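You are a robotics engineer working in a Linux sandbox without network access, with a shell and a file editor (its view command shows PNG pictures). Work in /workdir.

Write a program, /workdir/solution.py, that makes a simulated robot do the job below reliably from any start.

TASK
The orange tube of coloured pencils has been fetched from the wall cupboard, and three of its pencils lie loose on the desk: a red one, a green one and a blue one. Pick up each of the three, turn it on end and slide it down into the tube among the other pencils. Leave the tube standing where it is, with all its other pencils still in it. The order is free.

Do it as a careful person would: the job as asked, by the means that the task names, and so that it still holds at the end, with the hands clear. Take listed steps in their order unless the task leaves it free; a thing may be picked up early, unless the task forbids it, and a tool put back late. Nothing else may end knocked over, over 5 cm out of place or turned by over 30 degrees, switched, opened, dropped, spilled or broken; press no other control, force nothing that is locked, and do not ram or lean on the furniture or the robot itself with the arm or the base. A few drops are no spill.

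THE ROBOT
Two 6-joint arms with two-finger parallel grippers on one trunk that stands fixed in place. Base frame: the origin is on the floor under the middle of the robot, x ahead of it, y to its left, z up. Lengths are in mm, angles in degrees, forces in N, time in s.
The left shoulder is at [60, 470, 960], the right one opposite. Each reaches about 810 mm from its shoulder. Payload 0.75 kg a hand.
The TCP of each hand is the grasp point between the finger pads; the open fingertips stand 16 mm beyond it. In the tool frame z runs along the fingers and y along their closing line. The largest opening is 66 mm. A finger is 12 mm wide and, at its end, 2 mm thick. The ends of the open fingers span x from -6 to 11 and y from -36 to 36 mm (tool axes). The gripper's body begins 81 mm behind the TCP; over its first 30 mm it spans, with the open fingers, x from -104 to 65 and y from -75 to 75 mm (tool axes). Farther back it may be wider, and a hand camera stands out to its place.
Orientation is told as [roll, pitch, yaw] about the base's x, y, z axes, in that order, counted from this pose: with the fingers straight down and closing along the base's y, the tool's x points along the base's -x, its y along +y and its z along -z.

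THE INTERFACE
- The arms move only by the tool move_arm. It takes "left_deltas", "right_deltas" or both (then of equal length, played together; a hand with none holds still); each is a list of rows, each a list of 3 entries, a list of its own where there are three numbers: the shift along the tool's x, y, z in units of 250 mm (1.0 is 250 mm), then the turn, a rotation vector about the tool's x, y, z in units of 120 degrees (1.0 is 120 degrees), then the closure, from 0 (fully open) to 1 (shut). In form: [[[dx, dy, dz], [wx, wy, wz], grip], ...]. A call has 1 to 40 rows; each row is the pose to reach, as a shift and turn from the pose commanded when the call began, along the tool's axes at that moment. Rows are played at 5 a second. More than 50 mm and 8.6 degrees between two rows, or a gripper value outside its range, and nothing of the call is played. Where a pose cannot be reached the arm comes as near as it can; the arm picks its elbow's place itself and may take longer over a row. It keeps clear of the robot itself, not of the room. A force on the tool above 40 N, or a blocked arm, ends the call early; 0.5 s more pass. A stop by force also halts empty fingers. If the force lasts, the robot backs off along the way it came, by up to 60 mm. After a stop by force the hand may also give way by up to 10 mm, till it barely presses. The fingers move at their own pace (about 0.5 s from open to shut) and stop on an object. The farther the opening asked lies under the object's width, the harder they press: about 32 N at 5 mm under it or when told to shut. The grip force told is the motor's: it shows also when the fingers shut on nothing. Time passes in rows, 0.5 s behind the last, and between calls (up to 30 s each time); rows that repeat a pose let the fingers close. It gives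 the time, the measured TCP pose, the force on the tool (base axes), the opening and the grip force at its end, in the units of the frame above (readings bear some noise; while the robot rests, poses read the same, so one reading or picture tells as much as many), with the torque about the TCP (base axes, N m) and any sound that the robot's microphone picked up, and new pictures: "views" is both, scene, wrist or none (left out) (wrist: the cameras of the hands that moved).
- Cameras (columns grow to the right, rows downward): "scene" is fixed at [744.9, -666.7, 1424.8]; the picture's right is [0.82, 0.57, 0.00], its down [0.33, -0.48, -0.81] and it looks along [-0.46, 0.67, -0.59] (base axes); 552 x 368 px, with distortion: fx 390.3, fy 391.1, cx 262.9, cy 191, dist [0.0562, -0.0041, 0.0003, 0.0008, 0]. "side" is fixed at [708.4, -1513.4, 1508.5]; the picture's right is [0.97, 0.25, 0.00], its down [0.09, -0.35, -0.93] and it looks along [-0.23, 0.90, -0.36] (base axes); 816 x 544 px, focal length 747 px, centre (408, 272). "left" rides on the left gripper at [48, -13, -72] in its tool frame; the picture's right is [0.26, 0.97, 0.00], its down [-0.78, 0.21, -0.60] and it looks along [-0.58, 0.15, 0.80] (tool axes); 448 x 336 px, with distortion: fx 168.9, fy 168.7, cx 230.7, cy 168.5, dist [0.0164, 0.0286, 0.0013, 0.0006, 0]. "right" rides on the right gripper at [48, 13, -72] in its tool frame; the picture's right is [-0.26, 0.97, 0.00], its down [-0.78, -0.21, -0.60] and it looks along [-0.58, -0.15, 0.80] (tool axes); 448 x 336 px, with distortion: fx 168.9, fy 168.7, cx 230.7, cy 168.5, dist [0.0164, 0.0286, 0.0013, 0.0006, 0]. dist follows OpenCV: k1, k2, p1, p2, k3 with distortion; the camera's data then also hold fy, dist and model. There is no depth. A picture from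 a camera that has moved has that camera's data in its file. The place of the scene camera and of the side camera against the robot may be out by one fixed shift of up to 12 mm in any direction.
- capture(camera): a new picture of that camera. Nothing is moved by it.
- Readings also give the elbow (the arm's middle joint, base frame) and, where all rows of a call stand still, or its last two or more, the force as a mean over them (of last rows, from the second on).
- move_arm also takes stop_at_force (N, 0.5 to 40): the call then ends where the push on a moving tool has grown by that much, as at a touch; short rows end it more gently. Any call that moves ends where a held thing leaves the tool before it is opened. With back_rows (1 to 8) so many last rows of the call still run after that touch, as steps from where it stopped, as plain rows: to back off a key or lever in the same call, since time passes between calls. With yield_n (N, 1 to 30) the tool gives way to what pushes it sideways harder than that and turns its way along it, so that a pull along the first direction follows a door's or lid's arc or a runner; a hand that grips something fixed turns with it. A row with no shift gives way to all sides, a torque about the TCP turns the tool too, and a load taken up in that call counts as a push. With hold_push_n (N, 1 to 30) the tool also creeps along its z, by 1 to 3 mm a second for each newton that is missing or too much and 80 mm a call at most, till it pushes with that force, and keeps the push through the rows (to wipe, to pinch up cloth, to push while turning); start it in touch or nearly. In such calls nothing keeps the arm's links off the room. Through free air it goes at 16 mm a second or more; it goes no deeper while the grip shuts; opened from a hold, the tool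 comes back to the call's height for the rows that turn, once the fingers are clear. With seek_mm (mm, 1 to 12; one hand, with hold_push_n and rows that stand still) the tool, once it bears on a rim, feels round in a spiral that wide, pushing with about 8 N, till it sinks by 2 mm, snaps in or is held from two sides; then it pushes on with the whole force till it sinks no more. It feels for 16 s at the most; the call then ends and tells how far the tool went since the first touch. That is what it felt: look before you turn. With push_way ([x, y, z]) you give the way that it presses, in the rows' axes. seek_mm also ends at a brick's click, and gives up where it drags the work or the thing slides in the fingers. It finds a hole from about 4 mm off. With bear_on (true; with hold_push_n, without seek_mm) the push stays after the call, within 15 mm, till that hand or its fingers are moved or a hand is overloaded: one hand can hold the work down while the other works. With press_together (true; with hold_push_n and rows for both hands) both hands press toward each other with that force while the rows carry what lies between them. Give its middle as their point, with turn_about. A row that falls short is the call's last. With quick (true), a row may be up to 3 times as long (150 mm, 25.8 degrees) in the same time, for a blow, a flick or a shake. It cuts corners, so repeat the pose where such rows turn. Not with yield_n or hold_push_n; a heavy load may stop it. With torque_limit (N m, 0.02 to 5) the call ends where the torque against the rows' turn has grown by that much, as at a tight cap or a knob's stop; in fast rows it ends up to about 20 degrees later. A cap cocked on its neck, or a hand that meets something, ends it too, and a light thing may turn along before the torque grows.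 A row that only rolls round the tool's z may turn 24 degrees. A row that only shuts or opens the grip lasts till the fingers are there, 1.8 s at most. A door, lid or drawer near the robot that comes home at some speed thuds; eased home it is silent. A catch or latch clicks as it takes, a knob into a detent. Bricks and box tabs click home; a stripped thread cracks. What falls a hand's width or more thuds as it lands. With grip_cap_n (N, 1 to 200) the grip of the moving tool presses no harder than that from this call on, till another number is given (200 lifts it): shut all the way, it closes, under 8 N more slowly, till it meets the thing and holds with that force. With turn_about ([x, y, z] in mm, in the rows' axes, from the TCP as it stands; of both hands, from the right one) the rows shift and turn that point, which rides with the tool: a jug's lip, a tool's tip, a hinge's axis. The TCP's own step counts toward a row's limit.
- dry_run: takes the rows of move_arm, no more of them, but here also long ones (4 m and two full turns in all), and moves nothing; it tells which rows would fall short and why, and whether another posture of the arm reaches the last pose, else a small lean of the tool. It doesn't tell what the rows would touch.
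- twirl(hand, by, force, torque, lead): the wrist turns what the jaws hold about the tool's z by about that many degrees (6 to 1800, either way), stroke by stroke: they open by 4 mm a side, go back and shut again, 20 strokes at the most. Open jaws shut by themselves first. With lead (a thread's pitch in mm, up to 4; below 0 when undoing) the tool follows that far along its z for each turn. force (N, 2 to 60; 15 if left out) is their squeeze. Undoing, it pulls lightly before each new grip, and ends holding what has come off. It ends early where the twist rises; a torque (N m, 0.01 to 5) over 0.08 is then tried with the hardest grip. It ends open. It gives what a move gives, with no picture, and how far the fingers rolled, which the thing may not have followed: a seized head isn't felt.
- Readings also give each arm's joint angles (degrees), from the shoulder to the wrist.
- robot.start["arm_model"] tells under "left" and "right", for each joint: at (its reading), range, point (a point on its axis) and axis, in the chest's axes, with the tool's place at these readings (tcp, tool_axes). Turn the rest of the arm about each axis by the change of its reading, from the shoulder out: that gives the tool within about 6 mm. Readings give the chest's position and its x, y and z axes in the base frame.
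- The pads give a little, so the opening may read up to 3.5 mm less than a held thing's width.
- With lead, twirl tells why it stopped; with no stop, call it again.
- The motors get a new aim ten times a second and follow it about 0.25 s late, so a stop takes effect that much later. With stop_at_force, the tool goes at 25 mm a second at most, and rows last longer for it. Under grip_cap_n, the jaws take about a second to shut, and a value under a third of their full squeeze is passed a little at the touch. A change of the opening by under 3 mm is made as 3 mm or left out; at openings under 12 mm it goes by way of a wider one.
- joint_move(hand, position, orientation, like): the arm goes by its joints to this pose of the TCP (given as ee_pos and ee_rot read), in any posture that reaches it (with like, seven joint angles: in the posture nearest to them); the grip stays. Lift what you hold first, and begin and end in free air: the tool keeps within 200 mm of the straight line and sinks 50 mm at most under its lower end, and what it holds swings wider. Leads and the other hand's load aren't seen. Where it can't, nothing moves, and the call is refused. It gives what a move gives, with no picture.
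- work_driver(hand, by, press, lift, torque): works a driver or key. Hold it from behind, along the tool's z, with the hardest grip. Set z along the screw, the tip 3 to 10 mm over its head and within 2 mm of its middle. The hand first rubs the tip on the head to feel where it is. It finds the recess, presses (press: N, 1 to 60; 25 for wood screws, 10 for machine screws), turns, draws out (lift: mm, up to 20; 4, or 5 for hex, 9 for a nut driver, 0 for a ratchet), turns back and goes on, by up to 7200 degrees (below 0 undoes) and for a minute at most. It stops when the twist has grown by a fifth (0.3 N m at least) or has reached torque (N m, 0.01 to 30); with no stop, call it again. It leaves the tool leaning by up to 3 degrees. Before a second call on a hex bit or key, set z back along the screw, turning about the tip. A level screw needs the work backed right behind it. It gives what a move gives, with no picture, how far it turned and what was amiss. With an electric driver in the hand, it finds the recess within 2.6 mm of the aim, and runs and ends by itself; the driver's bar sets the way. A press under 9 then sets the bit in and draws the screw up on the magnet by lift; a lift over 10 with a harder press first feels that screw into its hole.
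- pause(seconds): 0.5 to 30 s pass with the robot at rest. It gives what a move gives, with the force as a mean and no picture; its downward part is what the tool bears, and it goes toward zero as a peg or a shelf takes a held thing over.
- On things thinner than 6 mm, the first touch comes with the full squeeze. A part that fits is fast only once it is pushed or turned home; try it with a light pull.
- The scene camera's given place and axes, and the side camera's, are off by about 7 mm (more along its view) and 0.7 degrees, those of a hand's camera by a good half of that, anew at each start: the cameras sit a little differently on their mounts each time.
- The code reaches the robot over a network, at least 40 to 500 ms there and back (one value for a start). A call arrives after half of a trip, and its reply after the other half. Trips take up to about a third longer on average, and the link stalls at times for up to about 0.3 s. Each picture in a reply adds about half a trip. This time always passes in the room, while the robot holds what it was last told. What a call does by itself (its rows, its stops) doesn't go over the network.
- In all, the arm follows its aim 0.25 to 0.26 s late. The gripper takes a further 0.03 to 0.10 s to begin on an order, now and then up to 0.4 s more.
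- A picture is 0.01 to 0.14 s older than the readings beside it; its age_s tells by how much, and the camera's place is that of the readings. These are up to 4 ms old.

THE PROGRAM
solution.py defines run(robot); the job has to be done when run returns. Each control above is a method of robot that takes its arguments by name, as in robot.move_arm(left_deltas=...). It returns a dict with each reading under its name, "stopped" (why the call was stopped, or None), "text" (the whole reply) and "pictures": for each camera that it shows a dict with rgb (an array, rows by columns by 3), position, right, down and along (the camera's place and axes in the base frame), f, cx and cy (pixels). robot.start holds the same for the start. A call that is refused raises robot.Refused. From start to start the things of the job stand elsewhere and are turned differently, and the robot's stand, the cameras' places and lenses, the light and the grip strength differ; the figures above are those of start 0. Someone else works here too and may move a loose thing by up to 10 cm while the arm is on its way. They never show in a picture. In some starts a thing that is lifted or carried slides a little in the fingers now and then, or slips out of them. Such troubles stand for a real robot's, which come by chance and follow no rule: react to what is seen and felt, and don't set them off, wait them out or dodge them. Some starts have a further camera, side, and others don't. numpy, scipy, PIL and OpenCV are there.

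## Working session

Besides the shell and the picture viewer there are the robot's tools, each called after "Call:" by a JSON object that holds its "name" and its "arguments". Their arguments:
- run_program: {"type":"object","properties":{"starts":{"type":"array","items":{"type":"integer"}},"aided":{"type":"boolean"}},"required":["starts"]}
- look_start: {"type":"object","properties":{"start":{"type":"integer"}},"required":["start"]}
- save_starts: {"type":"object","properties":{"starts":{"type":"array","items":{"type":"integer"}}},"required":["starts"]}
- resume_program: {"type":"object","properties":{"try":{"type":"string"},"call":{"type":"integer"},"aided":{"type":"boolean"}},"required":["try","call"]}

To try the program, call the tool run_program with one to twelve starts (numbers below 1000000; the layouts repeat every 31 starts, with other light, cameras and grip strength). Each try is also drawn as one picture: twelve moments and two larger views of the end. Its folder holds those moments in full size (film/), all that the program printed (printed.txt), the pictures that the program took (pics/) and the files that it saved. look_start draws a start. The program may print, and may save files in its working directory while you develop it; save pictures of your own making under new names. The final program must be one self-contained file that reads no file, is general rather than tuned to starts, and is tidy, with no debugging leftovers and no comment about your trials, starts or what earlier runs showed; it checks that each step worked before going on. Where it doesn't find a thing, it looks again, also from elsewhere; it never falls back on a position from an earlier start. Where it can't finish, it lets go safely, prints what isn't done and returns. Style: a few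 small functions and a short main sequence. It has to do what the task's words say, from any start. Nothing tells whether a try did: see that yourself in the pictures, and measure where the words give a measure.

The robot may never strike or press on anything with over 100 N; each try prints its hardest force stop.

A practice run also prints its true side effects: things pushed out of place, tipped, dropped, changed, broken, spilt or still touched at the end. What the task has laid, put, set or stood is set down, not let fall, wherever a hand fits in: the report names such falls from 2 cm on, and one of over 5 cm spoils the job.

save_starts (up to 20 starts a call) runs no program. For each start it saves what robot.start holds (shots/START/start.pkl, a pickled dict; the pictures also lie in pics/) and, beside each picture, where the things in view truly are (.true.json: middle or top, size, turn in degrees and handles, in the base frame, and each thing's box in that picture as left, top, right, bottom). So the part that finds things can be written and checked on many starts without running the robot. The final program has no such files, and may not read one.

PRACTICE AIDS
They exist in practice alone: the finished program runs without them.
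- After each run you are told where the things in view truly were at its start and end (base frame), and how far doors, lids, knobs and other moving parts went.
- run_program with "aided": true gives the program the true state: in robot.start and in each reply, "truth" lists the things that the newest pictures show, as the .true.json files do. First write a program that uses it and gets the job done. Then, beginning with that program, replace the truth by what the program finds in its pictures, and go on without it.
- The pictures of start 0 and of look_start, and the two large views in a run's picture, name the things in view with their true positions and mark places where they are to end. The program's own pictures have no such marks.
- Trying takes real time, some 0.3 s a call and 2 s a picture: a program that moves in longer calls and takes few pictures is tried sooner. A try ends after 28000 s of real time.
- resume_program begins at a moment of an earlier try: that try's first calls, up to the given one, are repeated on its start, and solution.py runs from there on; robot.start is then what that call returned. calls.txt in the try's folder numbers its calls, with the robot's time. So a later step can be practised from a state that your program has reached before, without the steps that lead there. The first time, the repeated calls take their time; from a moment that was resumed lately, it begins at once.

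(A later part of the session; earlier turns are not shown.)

```bash
cd /workdir && cat > summ.py <<'E'
import json,glob,pickle,os
import numpy as np
rel={}
for s in sorted(int(x) for x in os.listdir('shots')):
    T={}
    for f in glob.glob(f'shots/{s}/pics/*.true.json'):
        for t in json.load(open(f))['things']: T[t['name']]={**T.get(t['name'],{}),**t}
    d=pickle.load(open(f'shots/{s}/start.pkl','rb'))
    g=lambda n:(T[n].get('centre'),T[n].get('yaw')) if n in T else None
    print(s,len(d['pictures']), d['pictures']['scene']['position'].round(), d['pictures']['scene']['f'],d['pictures']['left']['f'], 'tube',g('pencil tube'),'r',g('bright red coloured pencil'),'g',g('grass green coloured pencil'),'b',g('royal blue coloured pencil'))
    tb=T['pencil tube']
    for n,t in T.items():
        if 'pencil' not in n: print('   ',t)
        elif t.get('tilt')==0 and n!='pencil tube':
            a=np.radians(-tb['yaw']); v=np.array(t['centre'][:2])-tb['centre'][:2]
            rel.setdefault(n,[]).append([v[0]*np.cos(a)-v[1]*np.sin(a),v[0]*np.sin(a)+v[1]*np.cos(a),t['foot_top_z'][1]])
for n,v in rel.items():
    m=np.mean(v,0); print(n,len(v),m.round(1),np.std(v,0).round(1),round(np.hypot(m[0],m[1]),1),round(np.degrees(np.arctan2(m[1],m[0]))))
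E
python3 summ.py
```

```text
0 4 [ 745. -667. 1425.] 390.3 168.9 tube ([532.0, -1.0, 833.0], 119.0) r ([435.0, 215.0, 753.0], 90.0) g ([485.0, -154.0, 753.0], 90.0) b ([405.0, -285.0, 753.0], 90.0)
1 4 [ 623. -640. 1501.] 376.6 168.9 tube ([382.0, 25.0, 833.0], 104.0) r ([385.0, 215.0, 753.0], 90.0) g ([435.0, -154.0, 753.0], 90.0) b ([355.0, -285.0, 753.0], 90.0)
2 4 [ 787.  396. 1532.] 456.7 168.9 tube ([332.0, 71.0, 833.0], -151.0) r ([385.0, 215.0, 753.0], 90.0) g ([435.0, -154.0, 753.0], 90.0) b ([355.0, -285.0, 753.0], 90.0)
3 4 [ 791. -409. 1633.] 450.0 168.9 tube ([527.0, 175.0, 833.0], 64.0) r ([435.0, 215.0, 753.0], 90.0) g ([485.0, -154.0, 753.0], 90.0) b ([405.0, -285.0, 753.0], 90.0)
4 4 [ 567. -684. 1508.] 326.7 168.9 tube ([359.0, 208.0, 833.0], 172.0) r ([435.0, 215.0, 753.0], 90.0) g ([485.0, -154.0, 753.0], 90.0) b ([405.0, -285.0, 753.0], 90.0)
5 4 [ 723.  417. 1655.] 453.8 168.9 tube ([505.0, 119.0, 833.0], -58.0) r ([435.0, 265.0, 753.0], 90.0) g ([485.0, -104.0, 753.0], 90.0) b ([405.0, -235.0, 753.0], 90.0)
6 4 [ 824. -873. 1715.] 507.4 168.9 tube ([454.0, -5.0, 833.0], 42.0) r ([435.0, 215.0, 753.0], 90.0) g ([485.0, -154.0, 753.0], 90.0) b ([405.0, -285.0, 753.0], 90.0)
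7 4 [ 882.  424. 1485.] 466.3 168.9 tube ([498.0, -2.0, 833.0], -48.0) r ([435.0, 215.0, 753.0], 90.0) g ([485.0, -154.0, 753.0], 90.0) b ([405.0, -285.0, 753.0], 90.0)
8 4 [ 644.  381. 1687.] 481.5 168.9 tube ([514.0, 223.0, 833.0], -66.0) r ([435.0, 215.0, 753.0], 90.0) g ([485.0, -154.0, 753.0], 90.0) b ([405.0, -285.0, 753.0], 90.0)
9 4 [  679. -1039.  1579.] 507.4 168.9 tube ([519.0, -9.0, 833.0], 153.0) r ([435.0, 215.0, 753.0], 90.0) g ([485.0, -154.0, 753.0], 90.0) b ([405.0, -285.0, 753.0], 90.0)
    {'name': 'fan rotor', 'centre': [374.0, -522.0, 838.0], 'moves': 'turns', 'axis': [0.93, -0.37, 0.0], 'pivot': [374.0, -522.0, 838.0], 'now': -0.0, 'shut_open': [0.0, 360.0], 'box': [38, 151, 121, 180]}
10 4 [ 748. -662. 1406.] 367.4 168.9 tube ([408.0, 39.0, 833.0], -179.0) r ([435.0, 215.0, 753.0], 90.0) g ([485.0, -154.0, 753.0], 90.0) b ([405.0, -285.0, 753.0], 90.0)
11 4 [ 890.  199. 1582.] 472.3 168.9 tube ([424.0, 24.0, 833.0], 134.0) r ([435.0, 165.0, 753.0], 90.0) g ([485.0, -204.0, 753.0], 90.0) b ([405.0, -335.0, 753.0], 90.0)
12 4 [ 580. -717. 1424.] 361.2 168.9 tube ([385.0, 19.0, 833.0], -25.0) r ([385.0, 215.0, 753.0], 90.0) g ([435.0, -154.0, 753.0], 90.0) b ([355.0, -285.0, 753.0], 90.0)
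13 4 [ 775.  372. 1614.] 480.7 168.9 tube ([475.0, -4.0, 833.0], -56.0) r ([435.0, 215.0, 753.0], 90.0) g ([485.0, -154.0, 753.0], 90.0) b ([405.0, -285.0, 753.0], 90.0)
14 4 [ 752. -411. 1572.] 405.9 168.9 tube ([378.0, 50.0, 833.0], -151.0) r ([385.0, 265.0, 753.0], 90.0) g ([435.0, -104.0, 753.0], 90.0) b ([355.0, -235.0, 753.0], 90.0)
15 4 [ 415. -976. 1745.] 507.4 168.9 tube ([426.0, 26.0, 833.0], -175.0) r ([385.0, 215.0, 753.0], 90.0) g ([435.0, -154.0, 753.0], 90.0) b ([355.0, -285.0, 753.0], 90.0)
    {'name': 'fan rotor', 'centre': [324.0, -522.0, 838.0], 'moves': 'turns', 'axis': [0.93, -0.37, 0.0], 'pivot': [324.0, -522.0, 838.0], 'now': -0.0, 'shut_open': [0.0, 360.0], 'box': [52, 122, 132, 148]}
16 4 [ 540. -499. 1655.] 369.1 168.9 tube ([357.0, 97.0, 833.0], 172.0) r ([435.0, 265.0, 753.0], 90.0) g ([485.0, -104.0, 753.0], 90.0) b ([405.0, -235.0, 753.0], 90.0)
17 4 [ 292. -707. 1526.] 358.4 168.9 tube ([457.0, 20.0, 833.0], -165.0) r ([385.0, 215.0, 753.0], 90.0) g ([435.0, -154.0, 753.0], 90.0) b ([355.0, -285.0, 753.0], 90.0)
18 4 [ 826.  434. 1510.] 434.5 168.9 tube ([417.0, 93.0, 833.0], -90.0) r ([385.0, 265.0, 753.0], 90.0) g ([435.0, -104.0, 753.0], 90.0) b ([355.0, -235.0, 753.0], 90.0)
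19 4 [ 561. -439. 1674.] 389.4 168.9 tube ([459.0, 151.0, 833.0], -120.0) r ([385.0, 265.0, 753.0], 90.0) g ([435.0, -104.0, 753.0], 90.0) b ([355.0, -235.0, 753.0], 90.0)
20 4 [ 608. -617. 1975.] 507.4 168.9 tube ([339.0, 90.0, 833.0], -54.0) r ([385.0, 265.0, 753.0], 90.0) g ([435.0, -104.0, 753.0], 90.0) b ([355.0, -235.0, 753.0], 90.0)
21 4 [ 681. -696. 1486.] 367.6 168.9 tube ([390.0, -65.0, 833.0], 0.0) r ([435.0, 165.0, 753.0], 90.0) g ([485.0, -204.0, 753.0], 90.0) b ([405.0, -335.0, 753.0], 90.0)
22 4 [ 507. -664. 1609.] 359.4 168.9 tube ([369.0, -28.0, 833.0], 119.0) r ([435.0, 165.0, 753.0], 90.0) g ([485.0, -204.0, 753.0], 90.0) b ([405.0, -335.0, 753.0], 90.0)
23 4 [ 792.  171. 1670.] 507.4 168.9 tube ([376.0, -70.0, 833.0], -140.0) r ([435.0, 165.0, 753.0], 90.0) g ([485.0, -204.0, 753.0], 90.0) b ([405.0, -335.0, 753.0], 90.0)
24 4 [ 743. -305. 1638.] 409.4 168.9 tube ([323.0, 42.0, 833.0], -76.0) r ([385.0, 265.0, 753.0], 90.0) g ([435.0, -104.0, 753.0], 90.0) b ([355.0, -235.0, 753.0], 90.0)
25 4 [ 661. -449. 1645.] 426.2 168.9 tube ([502.0, 45.0, 833.0], 84.0) r ([435.0, 265.0, 753.0], 90.0) g ([485.0, -104.0, 753.0], 90.0) b ([405.0, -235.0, 753.0], 90.0)
26 4 [ 779. -905. 1705.] 507.4 168.9 tube ([413.0, 40.0, 833.0], -52.0) r ([435.0, 215.0, 753.0], 90.0) g ([485.0, -154.0, 753.0], 90.0) b ([405.0, -285.0, 753.0], 90.0)
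    {'name': 'fan rotor', 'centre': [374.0, -522.0, 838.0], 'moves': 'turns', 'axis': [0.93, -0.37, 0.0], 'pivot': [374.0, -522.0, 838.0], 'now': -0.0, 'shut_open': [0.0, 360.0], 'box': [59, 143, 135, 171]}
    {'name': 'desk fan', 'centre': [377.0, -522.0, 809.0], 'size': [175.0, 105.0, 235.0], 'yaw': -90.0, 'tilt': 0, 'foot_top_z': [692.0, 927.0], 'box': [33, 114, 149, 183]}
27 4 [ 806.  242. 1656.] 460.1 168.9 tube ([426.0, -11.0, 833.0], -34.0) r ([435.0, 215.0, 753.0], 90.0) g ([485.0, -154.0, 753.0], 90.0) b ([405.0, -285.0, 753.0], 90.0)
28 4 [ 659.  417. 1679.] 474.9 168.9 tube ([361.0, 221.0, 833.0], 177.0) r ([435.0, 265.0, 753.0], 90.0) g ([485.0, -104.0, 753.0], 90.0) b ([405.0, -235.0, 753.0], 90.0)
29 4 [ 595. -534. 1582.] 394.1 168.9 tube ([437.0, 62.0, 833.0], -24.0) r ([385.0, 265.0, 753.0], 90.0) g ([435.0, -104.0, 753.0], 90.0) b ([355.0, -235.0, 753.0], 90.0)
    {'name': 'fan rotor', 'centre': [324.0, -472.0, 838.0], 'moves': 'turns', 'axis': [0.93, -0.37, 0.0], 'pivot': [324.0, -472.0, 838.0], 'now': -0.0, 'shut_open': [0.0, 360.0], 'box': [62, 139, 134, 166]}
30 4 [ 366. -632. 1557.] 321.3 168.9 tube ([498.0, 255.0, 833.0], 139.0) r ([435.0, 265.0, 753.0], 90.0) g ([485.0, -104.0, 753.0], 90.0) b ([405.0, -235.0, 753.0], 90.0)
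31 4 [ 805. -585. 1478.] 407.7 168.9 tube ([532.0, -1.0, 833.0], 119.0) r ([435.0, 215.0, 753.0], 90.0) g ([485.0, -154.0, 753.0], 90.0) b ([405.0, -285.0, 753.0], 90.0)
    {'name': 'fan rotor', 'centre': [374.0, -522.0, 838.0], 'moves': 'turns', 'axis': [0.93, -0.37, 0.0], 'pivot': [374.0, -522.0, 838.0], 'now': -0.0, 'shut_open': [0.0, 360.0], 'box': [53, 138, 131, 166]}
    {'name': 'desk fan', 'centre': [377.0, -522.0, 809.0], 'size': [175.0, 105.0, 235.0], 'yaw': -90.0, 'tilt': 0, 'foot_top_z': [692.0, 927.0], 'box': [26, 108, 144, 179]}
32 4 [ 591. -699. 1444.] 363.4 168.9 tube ([382.0, 25.0, 833.0], 104.0) r ([385.0, 215.0, 753.0], 90.0) g ([435.0, -154.0, 753.0], 90.0) b ([355.0, -285.0, 753.0], 90.0)
33 4 [ 755. -457. 1568.] 378.3 168.9 tube ([332.0, 71.0, 833.0], -151.0) r ([385.0, 215.0, 753.0], 90.0) g ([435.0, -154.0, 753.0], 90.0) b ([355.0, -285.0, 753.0], 90.0)
34 4 [ 653. -634. 1530.] 355.4 168.9 tube ([527.0, 175.0, 833.0], 64.0) r ([435.0, 215.0, 753.0], 90.0) g ([485.0, -154.0, 753.0], 90.0) b ([405.0, -285.0, 753.0], 90.0)
35 4 [ 242. -742. 1497.] 333.2 168.9 tube ([359.0, 208.0, 833.0], 172.0) r ([435.0, 215.0, 753.0], 90.0) g ([485.0, -154.0, 753.0], 90.0) b ([405.0, -285.0, 753.0], 90.0)
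36 4 [ 350. -911. 1769.] 507.4 168.9 tube ([505.0, 119.0, 833.0], -58.0) r ([435.0, 265.0, 753.0], 90.0) g ([485.0, -104.0, 753.0], 90.0) b ([405.0, -235.0, 753.0], 90.0)
37 4 [ 659. -708. 1948.] 507.4 168.9 tube ([454.0, -5.0, 833.0], 42.0) r ([435.0, 215.0, 753.0], 90.0) g ([485.0, -154.0, 753.0], 90.0) b ([405.0, -285.0, 753.0], 90.0)
    {'name': 'fan rotor', 'centre': [374.0, -522.0, 838.0], 'moves': 'turns', 'axis': [0.93, -0.37, 0.0], 'pivot': [374.0, -522.0, 838.0], 'now': -0.0, 'shut_open': [0.0, 360.0], 'box': [27, 148, 115, 178]}
38 4 [ 730. -408. 1666.] 439.1 168.9 tube ([498.0, -2.0, 833.0], -48.0) r ([435.0, 215.0, 753.0], 90.0) g ([485.0, -154.0, 753.0], 90.0) b ([405.0, -285.0, 753.0], 90.0)
39 4 [ 833. -450. 1571.] 405.5 168.9 tube ([514.0, 223.0, 833.0], -66.0) r ([435.0, 215.0, 753.0], 90.0) g ([485.0, -154.0, 753.0], 90.0) b ([405.0, -285.0, 753.0], 90.0)
mint coloured pencil 22 [ 1.00e-01 -1.19e+01  9.28e+02] [0.2 0.3 0. ] 11.9 -90
dark purple coloured pencil 18 [  4.1  20.7 927. ] [0.2 0.3 0. ] 21.1 79
teal coloured pencil 16 [ 17.7  11.9 925. ] [0.2 0.3 0. ] 21.3 34
lilac coloured pencil 28 [  8.3   8.3 928. ] [0.3 0.3 0. ] 11.7 45
light pink coloured pencil 9 [ -4.1  20.8 924. ] [0.3 0.2 0. ] 21.2 101
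peach coloured pencil 17 [ -0.   11.9 925. ] [0.3 0.3 0. ] 11.9 90
dark brown coloured pencil 11 [-11.9  17.6 928. ] [0.3 0.3 0. ] 21.2 124
lemon yellow coloured pencil 21 [ 20.8  -4.1 924. ] [0.2 0.3 0. ] 21.2 -11
ochre coloured pencil 27 [ -8.2   8.3 929. ] [0.3 0.3 0. ] 11.7 135
navy blue coloured pencil 19 [1.18e+01 1.00e-01 9.24e+02] [0.3 0.3 0. ] 11.8 0
bright orange coloured pencil 23 [ 17.6 -11.7 927. ] [0.2 0.3 0. ] 21.2 -34
dark green coloured pencil 24 [  8.3  -8.3 927. ] [0.2 0.3 0. ] 11.7 -45
black coloured pencil 8 [-17.7  11.7 925. ] [0.1 0.2 0. ] 21.2 147
beige coloured pencil 19 [  4.2 -20.7 929. ] [0.3 0.2 0. ] 21.1 -78
lime green coloured pencil 11 [ -4.1 -20.9 925. ] [0.4 0.2 0. ] 21.3 -101
sky blue coloured pencil 17 [-11.7 -17.7 928. ] [0.3 0.2 0. ] 21.2 -124
grey coloured pencil 15 [-20.9   4.  929. ] [0.3 0.3 0. ] 21.2 169
magenta coloured pencil 18 [-1.19e+01 -1.00e-01  9.27e+02] [0.3 0.2 0. ] 11.9 -179
light brown coloured pencil 10 [ -8.3  -8.3 924. ] [0.3 0.2 0. ] 11.8 -135
white coloured pencil 10 [-20.7  -4.2 927. ] [0.3 0.2 0. ] 21.1 -169
dark red coloured pencil 6 [-17.7 -11.8 924. ] [0.2 0.3 0. ] 21.2 -146
```

```bash
cd /workdir && mkdir -p v && cat > mont.py <<'E'
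import sys,cv2,numpy as np
def mont(files,out,cols=3,scale=1.0):
    ims=[cv2.imread(f) if isinstance(f,str) else f for f in files]
    ims=[cv2.resize(i,None,fx=scale,fy=scale,interpolation=cv2.INTER_CUBIC if scale>1 else cv2.INTER_AREA) for i in ims]
    h=max(i.shape[0] for i in ims); w=max(i.shape[1] for i in ims)
    rows=(len(ims)+cols-1)//cols
    M=np.zeros((rows*h,cols*w,3),np.uint8)
    for k,i in enumerate(ims):
        if isinstance(files[k],str):
            cv2.putText(i,files[k].replace('/pics/','/')[-28:-4],(3,12),0,0.4,(0,255,255),1)
        M[k//cols*h:k//cols*h+i.shape[0],k%cols*w:k%cols*w+i.shape[1]]=i
    cv2.imwrite(out,M)
if __name__=='__main__':
    mont(sys.argv[4:],sys.argv[1],int(sys.argv[2]),float(sys.argv[3]))
E
python3 mont.py v/a.png 3 1 shots/{1,2,4,8,11,17}/pics/000_scene.png; python3 mont.py v/b.png 2 1.7 shots/{2,16}/pics/000_{left,right}.png
```

```text
(no output)
```

View /workdir/v/a.png

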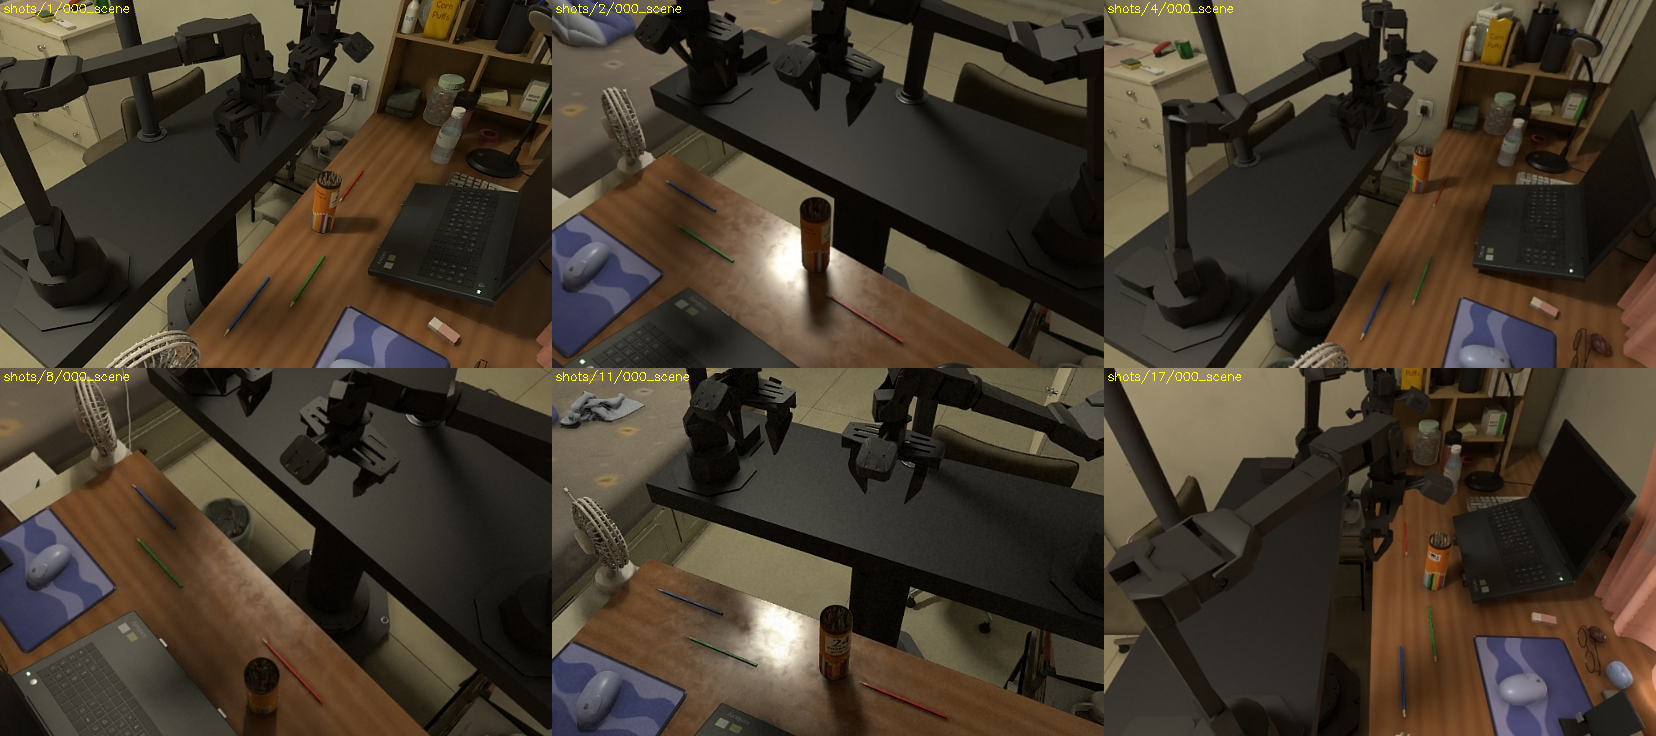

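View /workdir/v/b.png

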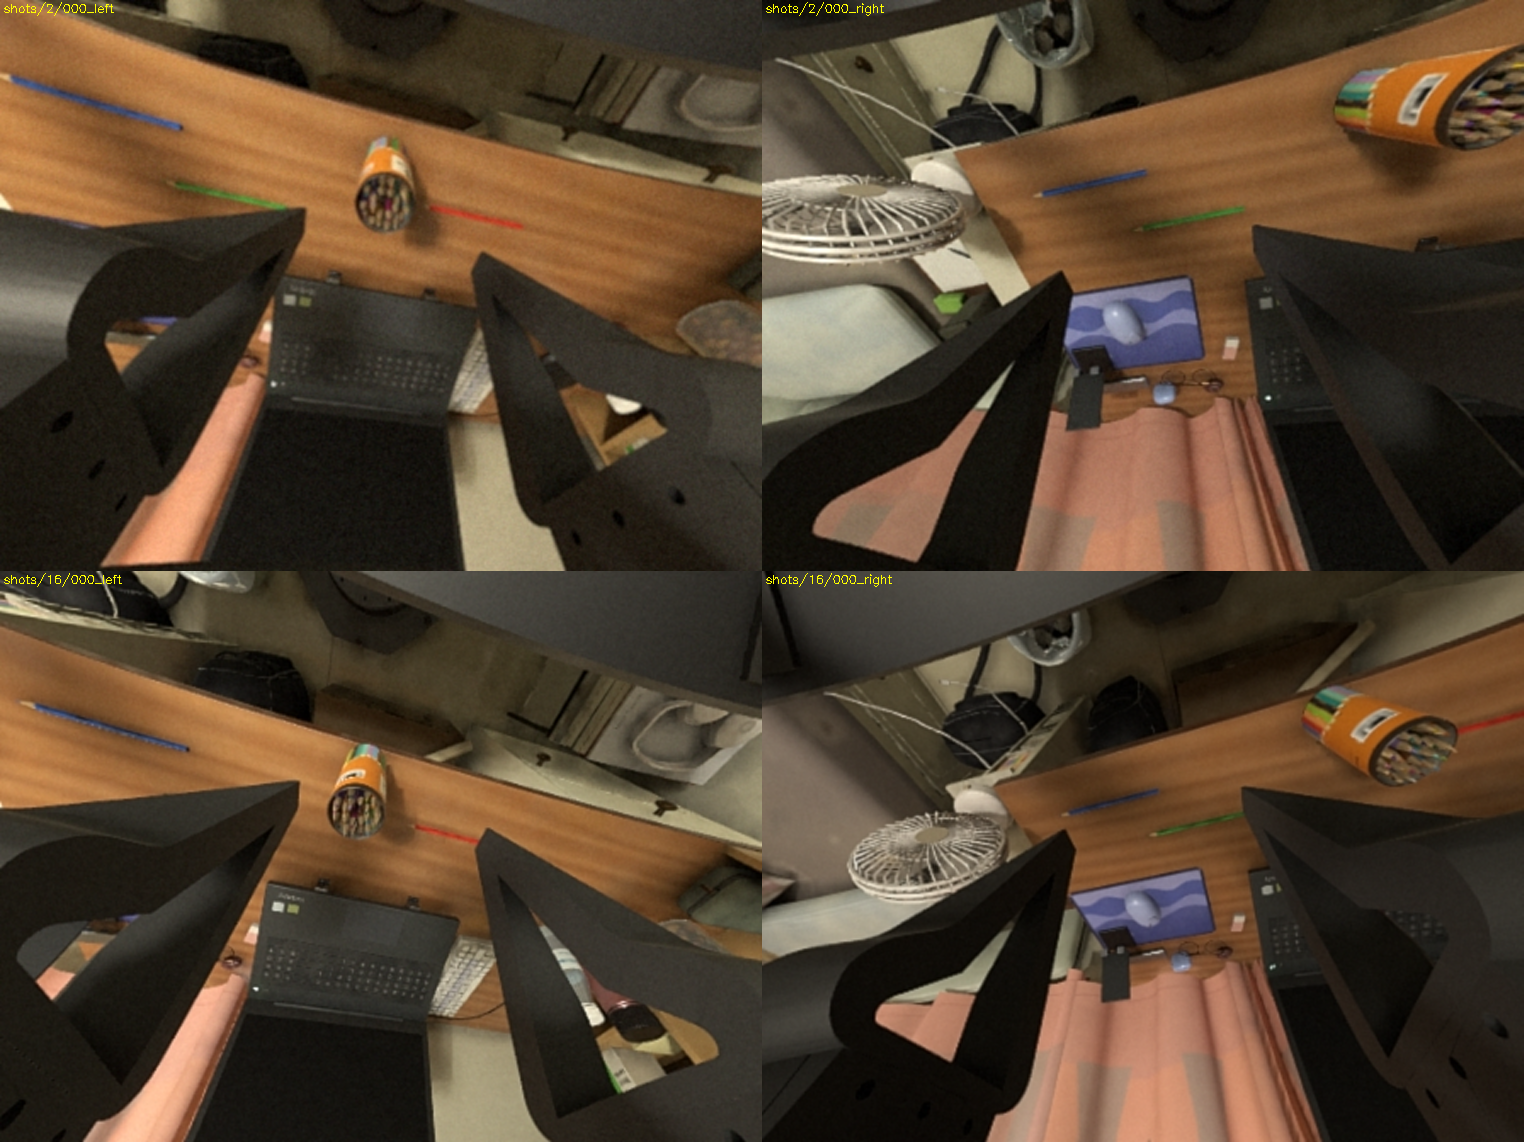

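```bash
cd /workdir && cat > lib.py <<'E'
import json,glob,pickle,os,cv2
import numpy as np
def load(s):
    T={}
    for f in glob.glob(f'shots/{s}/pics/*.true.json'):
        for t in json.load(open(f))['things']: T[t['name']]={**T.get(t['name'],{}),**t}
    return pickle.load(open(f'shots/{s}/start.pkl','rb')),T
def camR(p): 
    U,_,V=np.linalg.svd(np.array([p['right'],p['down'],p['along']],float)); return U@V
def K(p): return np.array([[p['f'],0,p['cx']],[0,p.get('fy',p['f']),p['cy']],[0,0,1.]])
def D(p): return np.array(p.get('dist',np.zeros(5)),float)
def proj(p,X):
    Xc=(np.atleast_2d(X)-p['position'])@camR(p).T
    return cv2.projectPoints(Xc.astype(float),np.zeros(3),np.zeros(3),K(p),D(p))[0][:,0]
N={'red':'bright red coloured pencil','green':'grass green coloured pencil','blue':'royal blue coloured pencil'}
E
cat > t1.py <<'E'
from lib import *
from mont import mont
ims=[]
for s in [1,5,9]:
    d,T=load(s)
    for c in ['left','right']:
        p=d['pictures'][c]; im=cv2.resize(p['rgb'][...,::-1],None,fx=1.7,fy=1.7)
        for n in N.values():
            C=np.array(T[n]['centre']); u=proj(p,[C+[0,y,0] for y in np.linspace(-87,87,8)])
            for a in u: cv2.circle(im,tuple(((a+.5)*1.7).astype(int)),1,(255,255,255),-1)
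        C=np.array(T['pencil tube']['centre'])
        for z in (-83,83):
            for a in proj(p,[C+[29*np.cos(t),29*np.sin(t),z] for t in np.linspace(0,6.28,20)]): cv2.circle(im,tuple(((a+.5)*1.7).astype(int)),1,(255,255,0),-1)
        for t in json.load(open(f'shots/{s}/pics/000_{c}.true.json'))['things']:
            if 'box' in t and (t['name'] in N.values() or 'tube' in t['name']):
                b=(np.array(t['box'])*1.7).astype(int); cv2.rectangle(im,tuple(b[:2]),tuple(b[2:]),(255,0,255),1)
        ims.append(im[:400])
        print(s,c,p['cx'],p['cy'],p['fy'],p['dist'])
mont(ims,'v/a.png',2)
E
python3 t1.py
```

```text
1 left 230.7 168.5 168.7 [0.0164 0.0286 0.0013 0.0006 0.    ]
1 right 230.7 168.5 168.7 [0.0164 0.0286 0.0013 0.0006 0.    ]
5 left 230.7 168.5 168.7 [0.0164 0.0286 0.0013 0.0006 0.    ]
5 right 230.7 168.5 168.7 [0.0164 0.0286 0.0013 0.0006 0.    ]
9 left 230.7 168.5 168.7 [0.0164 0.0286 0.0013 0.0006 0.    ]
9 right 230.7 168.5 168.7 [0.0164 0.0286 0.0013 0.0006 0.    ]
```

View /workdir/v/a.png

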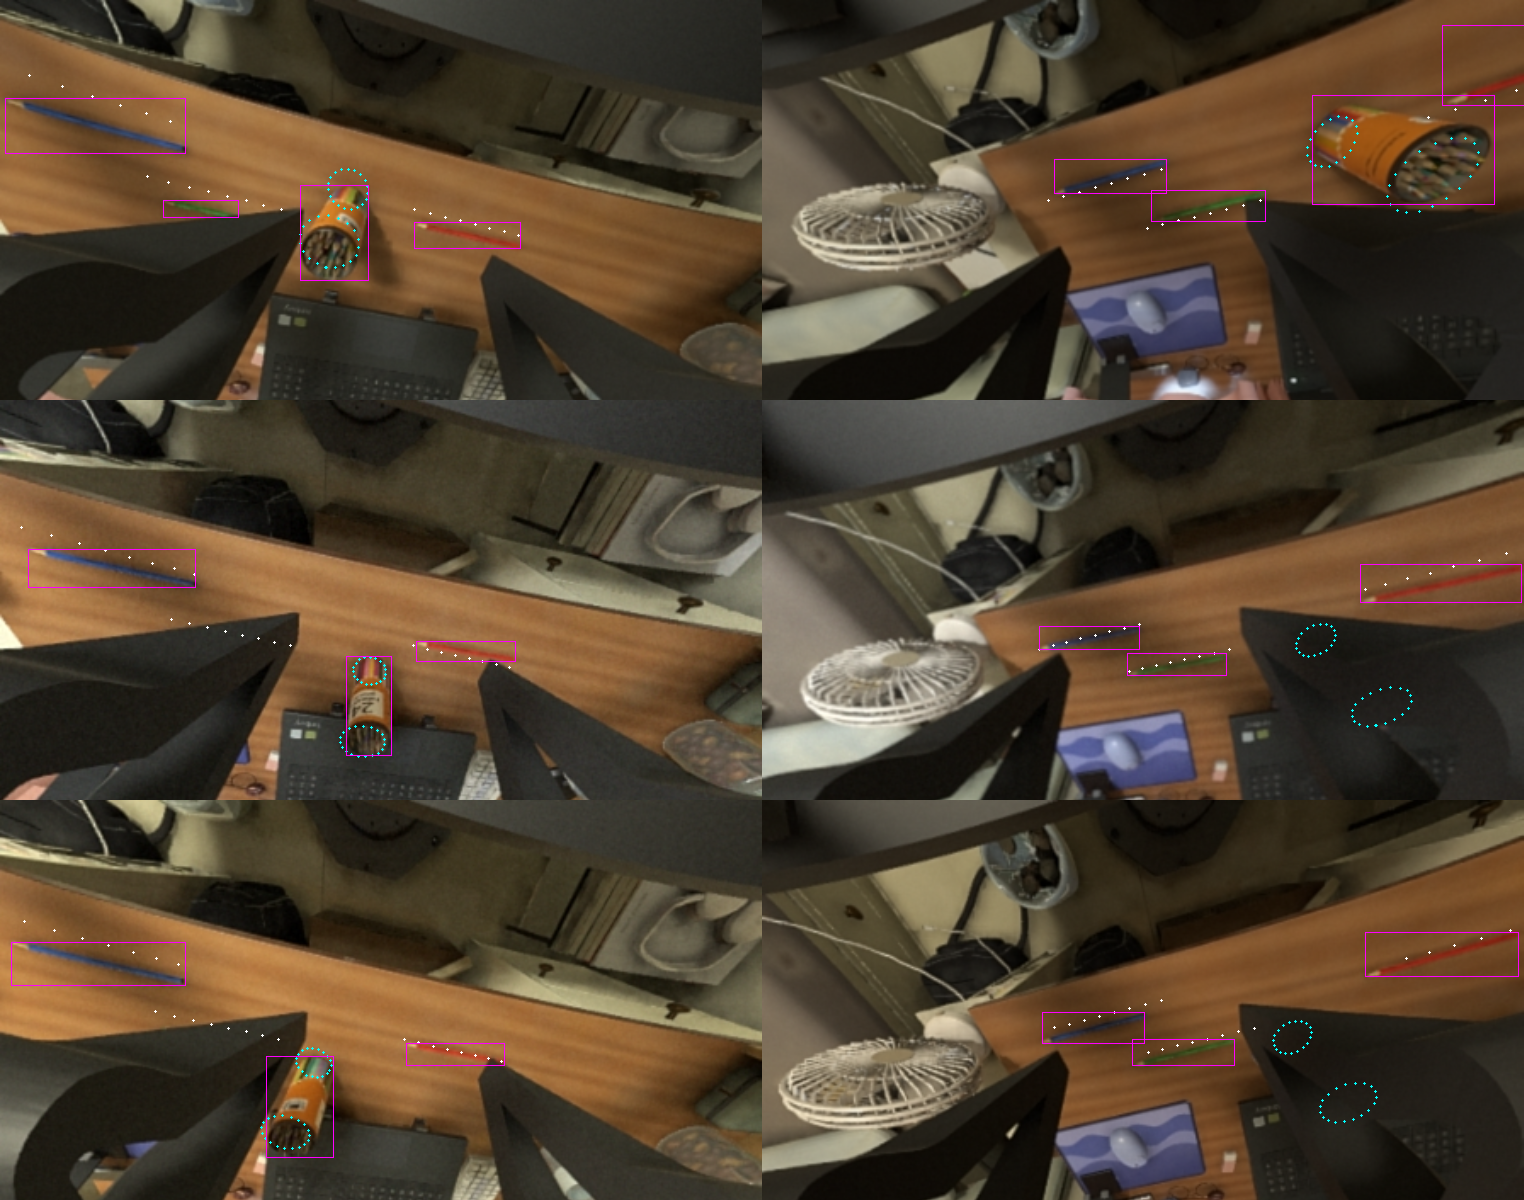

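```bash
cd /workdir && cat > base_exp.py <<'E'
import pickle, numpy as np, cv2
from scipy.spatial.transform import Rotation as Rot
DOWN=np.diag([-1.,1,-1])
np.set_printoptions(precision=1,suppress=True,linewidth=200)
def unit(v): v=np.asarray(v,float); return v/np.linalg.norm(v)
class Log:
    def __init__(s,robot): s.r=robot; s.log=[('start',{},robot.start)]; s.start=robot.start; s.Refused=robot.Refused; s.last=robot.start
    def __getattr__(s,n):
        def f(**k):
            o=getattr(s.r,n)(**k); s.log.append((n,k,o))
            if 'left_ee_pos' in o: s.last=o
            return o
        return f
    def save(s): pickle.dump(s.log,open('log.pkl','wb'))
class Arm:
    def __init__(s,r,side):
        s.r=r; s.side=side; s.grip=1-r.start[side+'_width']/66; s.grip=min(1,max(0,s.grip)); s.cp,s.cR=s.pose()
    def pose(s):
        o=s.r.last
        return np.array(o[s.side+'_ee_pos']),Rot.from_euler('xyz',o[s.side+'_ee_rot'],degrees=True).as_matrix()@DOWN
    def cmd(s,p,R,grip=None,step=40,ang=7,hold=0,tag='',**k):
        if grip is not None: s.grip=grip
        d=s.cR.T@(p-s.cp); w=Rot.from_matrix(s.cR.T@R).as_rotvec(degrees=True)
        n=int(max(1,np.ceil(np.linalg.norm(d)/step),np.ceil(np.linalg.norm(w)/ang)))
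        rows=[[list(d*t/250),list(w*t/120),s.grip] for t in list(np.arange(1,n+1)/n)+[1]*hold]
        o=s.r.move_arm(**{s.side+'_deltas':rows},**k)
        s.cp,s.cR=np.array(p,float),R
        q,Q=s.pose()
        print(len(s.r.log)-1,s.side,tag,'t',o['time_s'],'cmd',s.cp,'err',q-s.cp,Rot.from_matrix(Q@R.T).as_rotvec(degrees=True),'F',o[s.side+'_ft_force'],'w',o[s.side+'_width'],o[s.side+'_grasp_force'],'q',o[s.side+'_joint angles'],o['stopped'])
        return o
    def goto(s,p,R,n=2,**k):
        p=np.array(p,float)
        for i in range(n):
            q,Q=s.pose()
            o=s.cmd(s.cp+p-q,R@Q.T@s.cR if i else R,**(k if i==n-1 else {a:b for a,b in k.items() if a!='views'}))
        return o
def truth(o,name):
    for t in o.get('truth',[]):
        if name in t['name']: return t
def run(robot):
    r=Log(robot)
    try: main(r)
    finally: r.save()
E
cat base_exp.py - > solution.py <<'E'
def main(r):
    L,R=Arm(r,'left'),Arm(r,'right')
    print(r.start['truth'] if isinstance(r.start['truth'],dict) else r.start['truth'][:2])
    tube=np.array([382,25,916.])
    for g in (0.5,0.89,1.0):
        o=R.cmd(R.cp,R.cR,g,views='wrist',tag='grip')
    print(o['text'])
    R.goto([300,-280,1100],DOWN,grip=0)
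    # camera straight over the tube
    Rt=Rot.from_euler('z',-50,degrees=True).as_matrix()@Rot.from_euler('y',15,degrees=True).as_matrix()@DOWN
    for h in (170,125):
        o=L.goto(tube+[0,0,h]-Rt@[48,-13,-72],Rt,views='wrist')
    o=r.capture(camera='side'); print(o['text'], list(o))
    L.goto([385,215,1020],Rt)
    Rg=Rot.from_euler('z',-90,degrees=True).as_matrix()@DOWN
    L.goto([385,280,900],Rg,views='wrist')
    L.goto([385,280,810],Rg,views='both')
    r.capture(camera='side')
    L.goto([385,280,785],Rg,views='wrist',grip=0.5)
    for i in range(12):
        L.cmd(L.cp+[0,0,-3],L.cR,hold=2,tag='down')
    r.capture(camera='left')
    for i in range(3):
        L.cmd(L.cp+[0,0,3],L.cR,hold=2,tag='up')
    o=L.cmd(L.cp,L.cR,1.0,views='wrist',tag='shut')
    o=L.cmd(L.cp+[0,0,150],L.cR,views='both',tag='lift'); print(truth(o,'bright red'))
    o=L.cmd(L.cp+[0,0,180],L.cR,views='both',tag='lift'); print(truth(o,'bright red'))
    r.capture(camera='side')
E
```

```text
(no output)
```

Call:
{"name": "run_program", "arguments": {"starts": [1], "aided": true}}

```text
start 1: the program ran to its end; ended at 45 s after 39 calls; force stops 0; side effects: none; picture: runs/003_start1/film.png
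truly, at the start (base frame, mm): bright red coloured pencil middle [385.0, 215.0, 753.0], turned 90.0 degrees; pencil tube middle [382.0, 25.0, 833.0], turned 104.0 degrees; grass green coloured pencil middle [435.0, -154.0, 753.0], turned 90.0 degrees; royal blue coloured pencil middle [355.0, -285.0, 753.0], turned 90.0 degrees; dark purple coloured pencil middle [361.0, 24.0, 840.0], turned -177.0 degrees; teal coloured pencil middle [366.0, 39.0, 840.0], turned 138.0 degrees; lilac coloured pencil middle [372.0, 31.0, 841.0], turned 149.0 degrees; light pink coloured pencil middle [363.0, 16.0, 839.0], turned -155.0 degrees; peach coloured pencil middle [371.0, 22.0, 840.0], turned -166.0 degrees; dark brown coloured pencil middle [368.0, 9.0, 841.0], turned -132.0 degrees; lemon yellow coloured pencil middle [381.0, 46.0, 839.0], turned 93.0 degrees; ochre coloured pencil middle [376.0, 15.0, 841.0], turned -121.0 degrees; navy blue coloured pencil middle [379.0, 36.0, 839.0], turned 104.0 degrees; bright orange coloured pencil middle [389.0, 45.0, 840.0], turned 70.0 degrees; dark green coloured pencil middle [388.0, 35.0, 840.0], turned 59.0 degrees; black coloured pencil middle [375.0, 5.0, 840.0], turned -110.0 degrees
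truly, at the end (base frame, mm): bright red coloured pencil middle [385.0, 215.0, 753.0], turned 90.0 degrees; pencil tube middle [382.0, 25.0, 833.0], turned 104.0 degrees; grass green coloured pencil middle [435.0, -154.0, 753.0], turned 90.0 degrees; royal blue coloured pencil middle [355.0, -285.0, 753.0], turned 90.0 degrees; fan rotor middle [324.0, -522.0, 838.0], turned to -0.0 degrees (shut 0.0, open 360.0); desk fan middle [327.0, -522.0, 809.0], turned -90.0 degrees; grey coloured pencil middle [383.0, 4.0, 841.0], turned -87.0 degrees; black coloured pencil middle [375.0, 5.0, 840.0], turned -110.0 degrees; dark brown coloured pencil middle [368.0, 9.0, 841.0], turned -132.0 degrees; white coloured pencil middle [391.0, 6.0, 840.0], turned -65.0 degrees; ochre coloured pencil middle [376.0, 15.0, 841.0], turned -121.0 degrees; light pink coloured pencil middle [363.0, 16.0, 839.0], turned -155.0 degrees; magenta coloured pencil middle [385.0, 13.0, 840.0], turned -76.0 degrees; dark red coloured pencil middle [398.0, 11.0, 839.0], turned -42.0 degrees; dark purple coloured pencil middle [361.0, 24.0, 840.0], turned -177.0 degrees; peach coloured pencil middle [371.0, 22.0, 840.0], turned -166.0 degrees
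truly, parts that move: fan rotor turns from 0 (shut) to 360 (open) degrees: -0 at the start, -0 to -0 on the way, -0 at the end
, 63.5, 98.7] None
26 left down t 32.0 cmd [3291.3  294.8  485.2] err [-3393.6    88.1   422.5] [ -3.1 -10.6  65.6] F [-11.7, -11.8, 11.0] w 32.0 0.1 q [155.0, -22.4, 0.0, 143.1, -3.3, 63.5, 98.7] None
27 left down t 32.8 cmd [3291.3  294.8  482.2] err [-3393.5    88.1   425.4] [ -3.1 -10.6  65.6] F [-10.4, -11.4, 11.1] w 32.0 0.0 q [155.0, -22.4, 0.0, 143.1, -3.3, 63.5, 98.7] None
28 left down t 33.6 cmd [3291.3  294.8  479.2] err [-3393.4    88.1   428.4] [ -3.1 -10.6  65.6] F [-10.3, -11.3, 10.6] w 31.7 0.0 q [155.0, -22.4, 0.0, 143.2, -3.3, 63.5, 98.7] None
29 left down t 34.8 cmd [3291.3  294.8  476.2] err [-3393.4    88.1   431.3] [ -3.1 -10.6  65.6] F [-10.4, -10.9, 10.1] w 31.7 0.1 q [155.0, -22.4, 0.0, 143.2, -3.3, 63.4, 98.7] None
30 left down t 35.6 cmd [3291.3  294.8  473.2] err [-3393.3    88.1   434.3] [ -3.1 -10.6  65.6] F [-9.8, -11.3, 10.3] w 31.7 0.0 q [155.0, -22.4, 0.0, 143.2, -3.3, 63.4, 98.7] None
31 left down t 36.8 cmd [3291.3  294.8  470.2] err [-3393.3    88.    437.3] [ -3.1 -10.6  65.6] F [-9.1, -10.7, 9.6] w 31.7 0.0 q [155.0, -22.4, 0.0, 143.2, -3.3, 63.4, 98.7] None
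33 left up t 38.1 cmd [3291.3  294.8  473.2] err [-3393.3    87.7   434.4] [ -3.1 -10.6  65.6] F [-6.1, -11.6, -0.1] w 31.7 0.0 q [155.0, -22.4, 0.0, 143.2, -3.4, 63.4, 98.7] None
34 left up t 39.3 cmd [3291.3  294.8  476.2] err [-3391.7    88.    432.4] [ -3.5 -11.1  65.5] F [-3.6, -9.4, -5.9] w 31.7 0.0 q [155.0, -22.5, 0.0, 143.0, -3.5, 64.2, 98.7] None
35 left up t 40.5 cmd [3291.3  294.8  479.2] err [-3390.6    88.6   430.9] [ -3.6 -11.7  65.4] F [-2.8, -9.4, -7.3] w 32.0 0.1 q [155.0, -22.5, 0.0, 142.8, -3.6, 65.0, 98.6] None
36 left shut t 41.7 cmd [3291.3  294.8  479.2] err [-3390.4    94.2   431.2] [ -2.6 -12.6  65.6] F [-7.2, -1.5, -4.3] w 0.0 25.7 q [155.4, -22.5, 0.0, 142.7, -2.3, 65.8, 98.7] None
37 left lift t 43.1 cmd [3291.3  294.8  629.2] err [-3416.4    82.1   426.7] [ -2.5 -12.1  65.8] F [6.0, 3.3, -6.9] w 0.0 25.2 q [155.4, -25.2, 0.0, 115.6, -2.1, 95.1, 97.6] None
{'name': 'bright red coloured pencil', 'centre': [385.0, 215.0, 753.0], 'size': [7.0, 8.0, 175.0], 'yaw': 90.0, 'tilt': 90, 'foot_top_z': [750.0, 757.0]}
38 left lift t 44.9 cmd [3291.3  294.8  809.2] err [-3447.8    70.7   408.5] [ -2.3 -12.   65.9] F [9.9, 3.4, -13.3] w 0.0 25.3 q [155.8, -11.3, 0.0, 71.2, -2.3, 125.5, 97.1] None
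{'name': 'bright red coloured pencil', 'centre': [385.0, 215.0, 753.0], 'size': [7.0, 8.0, 175.0], 'yaw': 90.0, 'tilt': 90, 'foot_top_z': [750.0, 757.0]}
```

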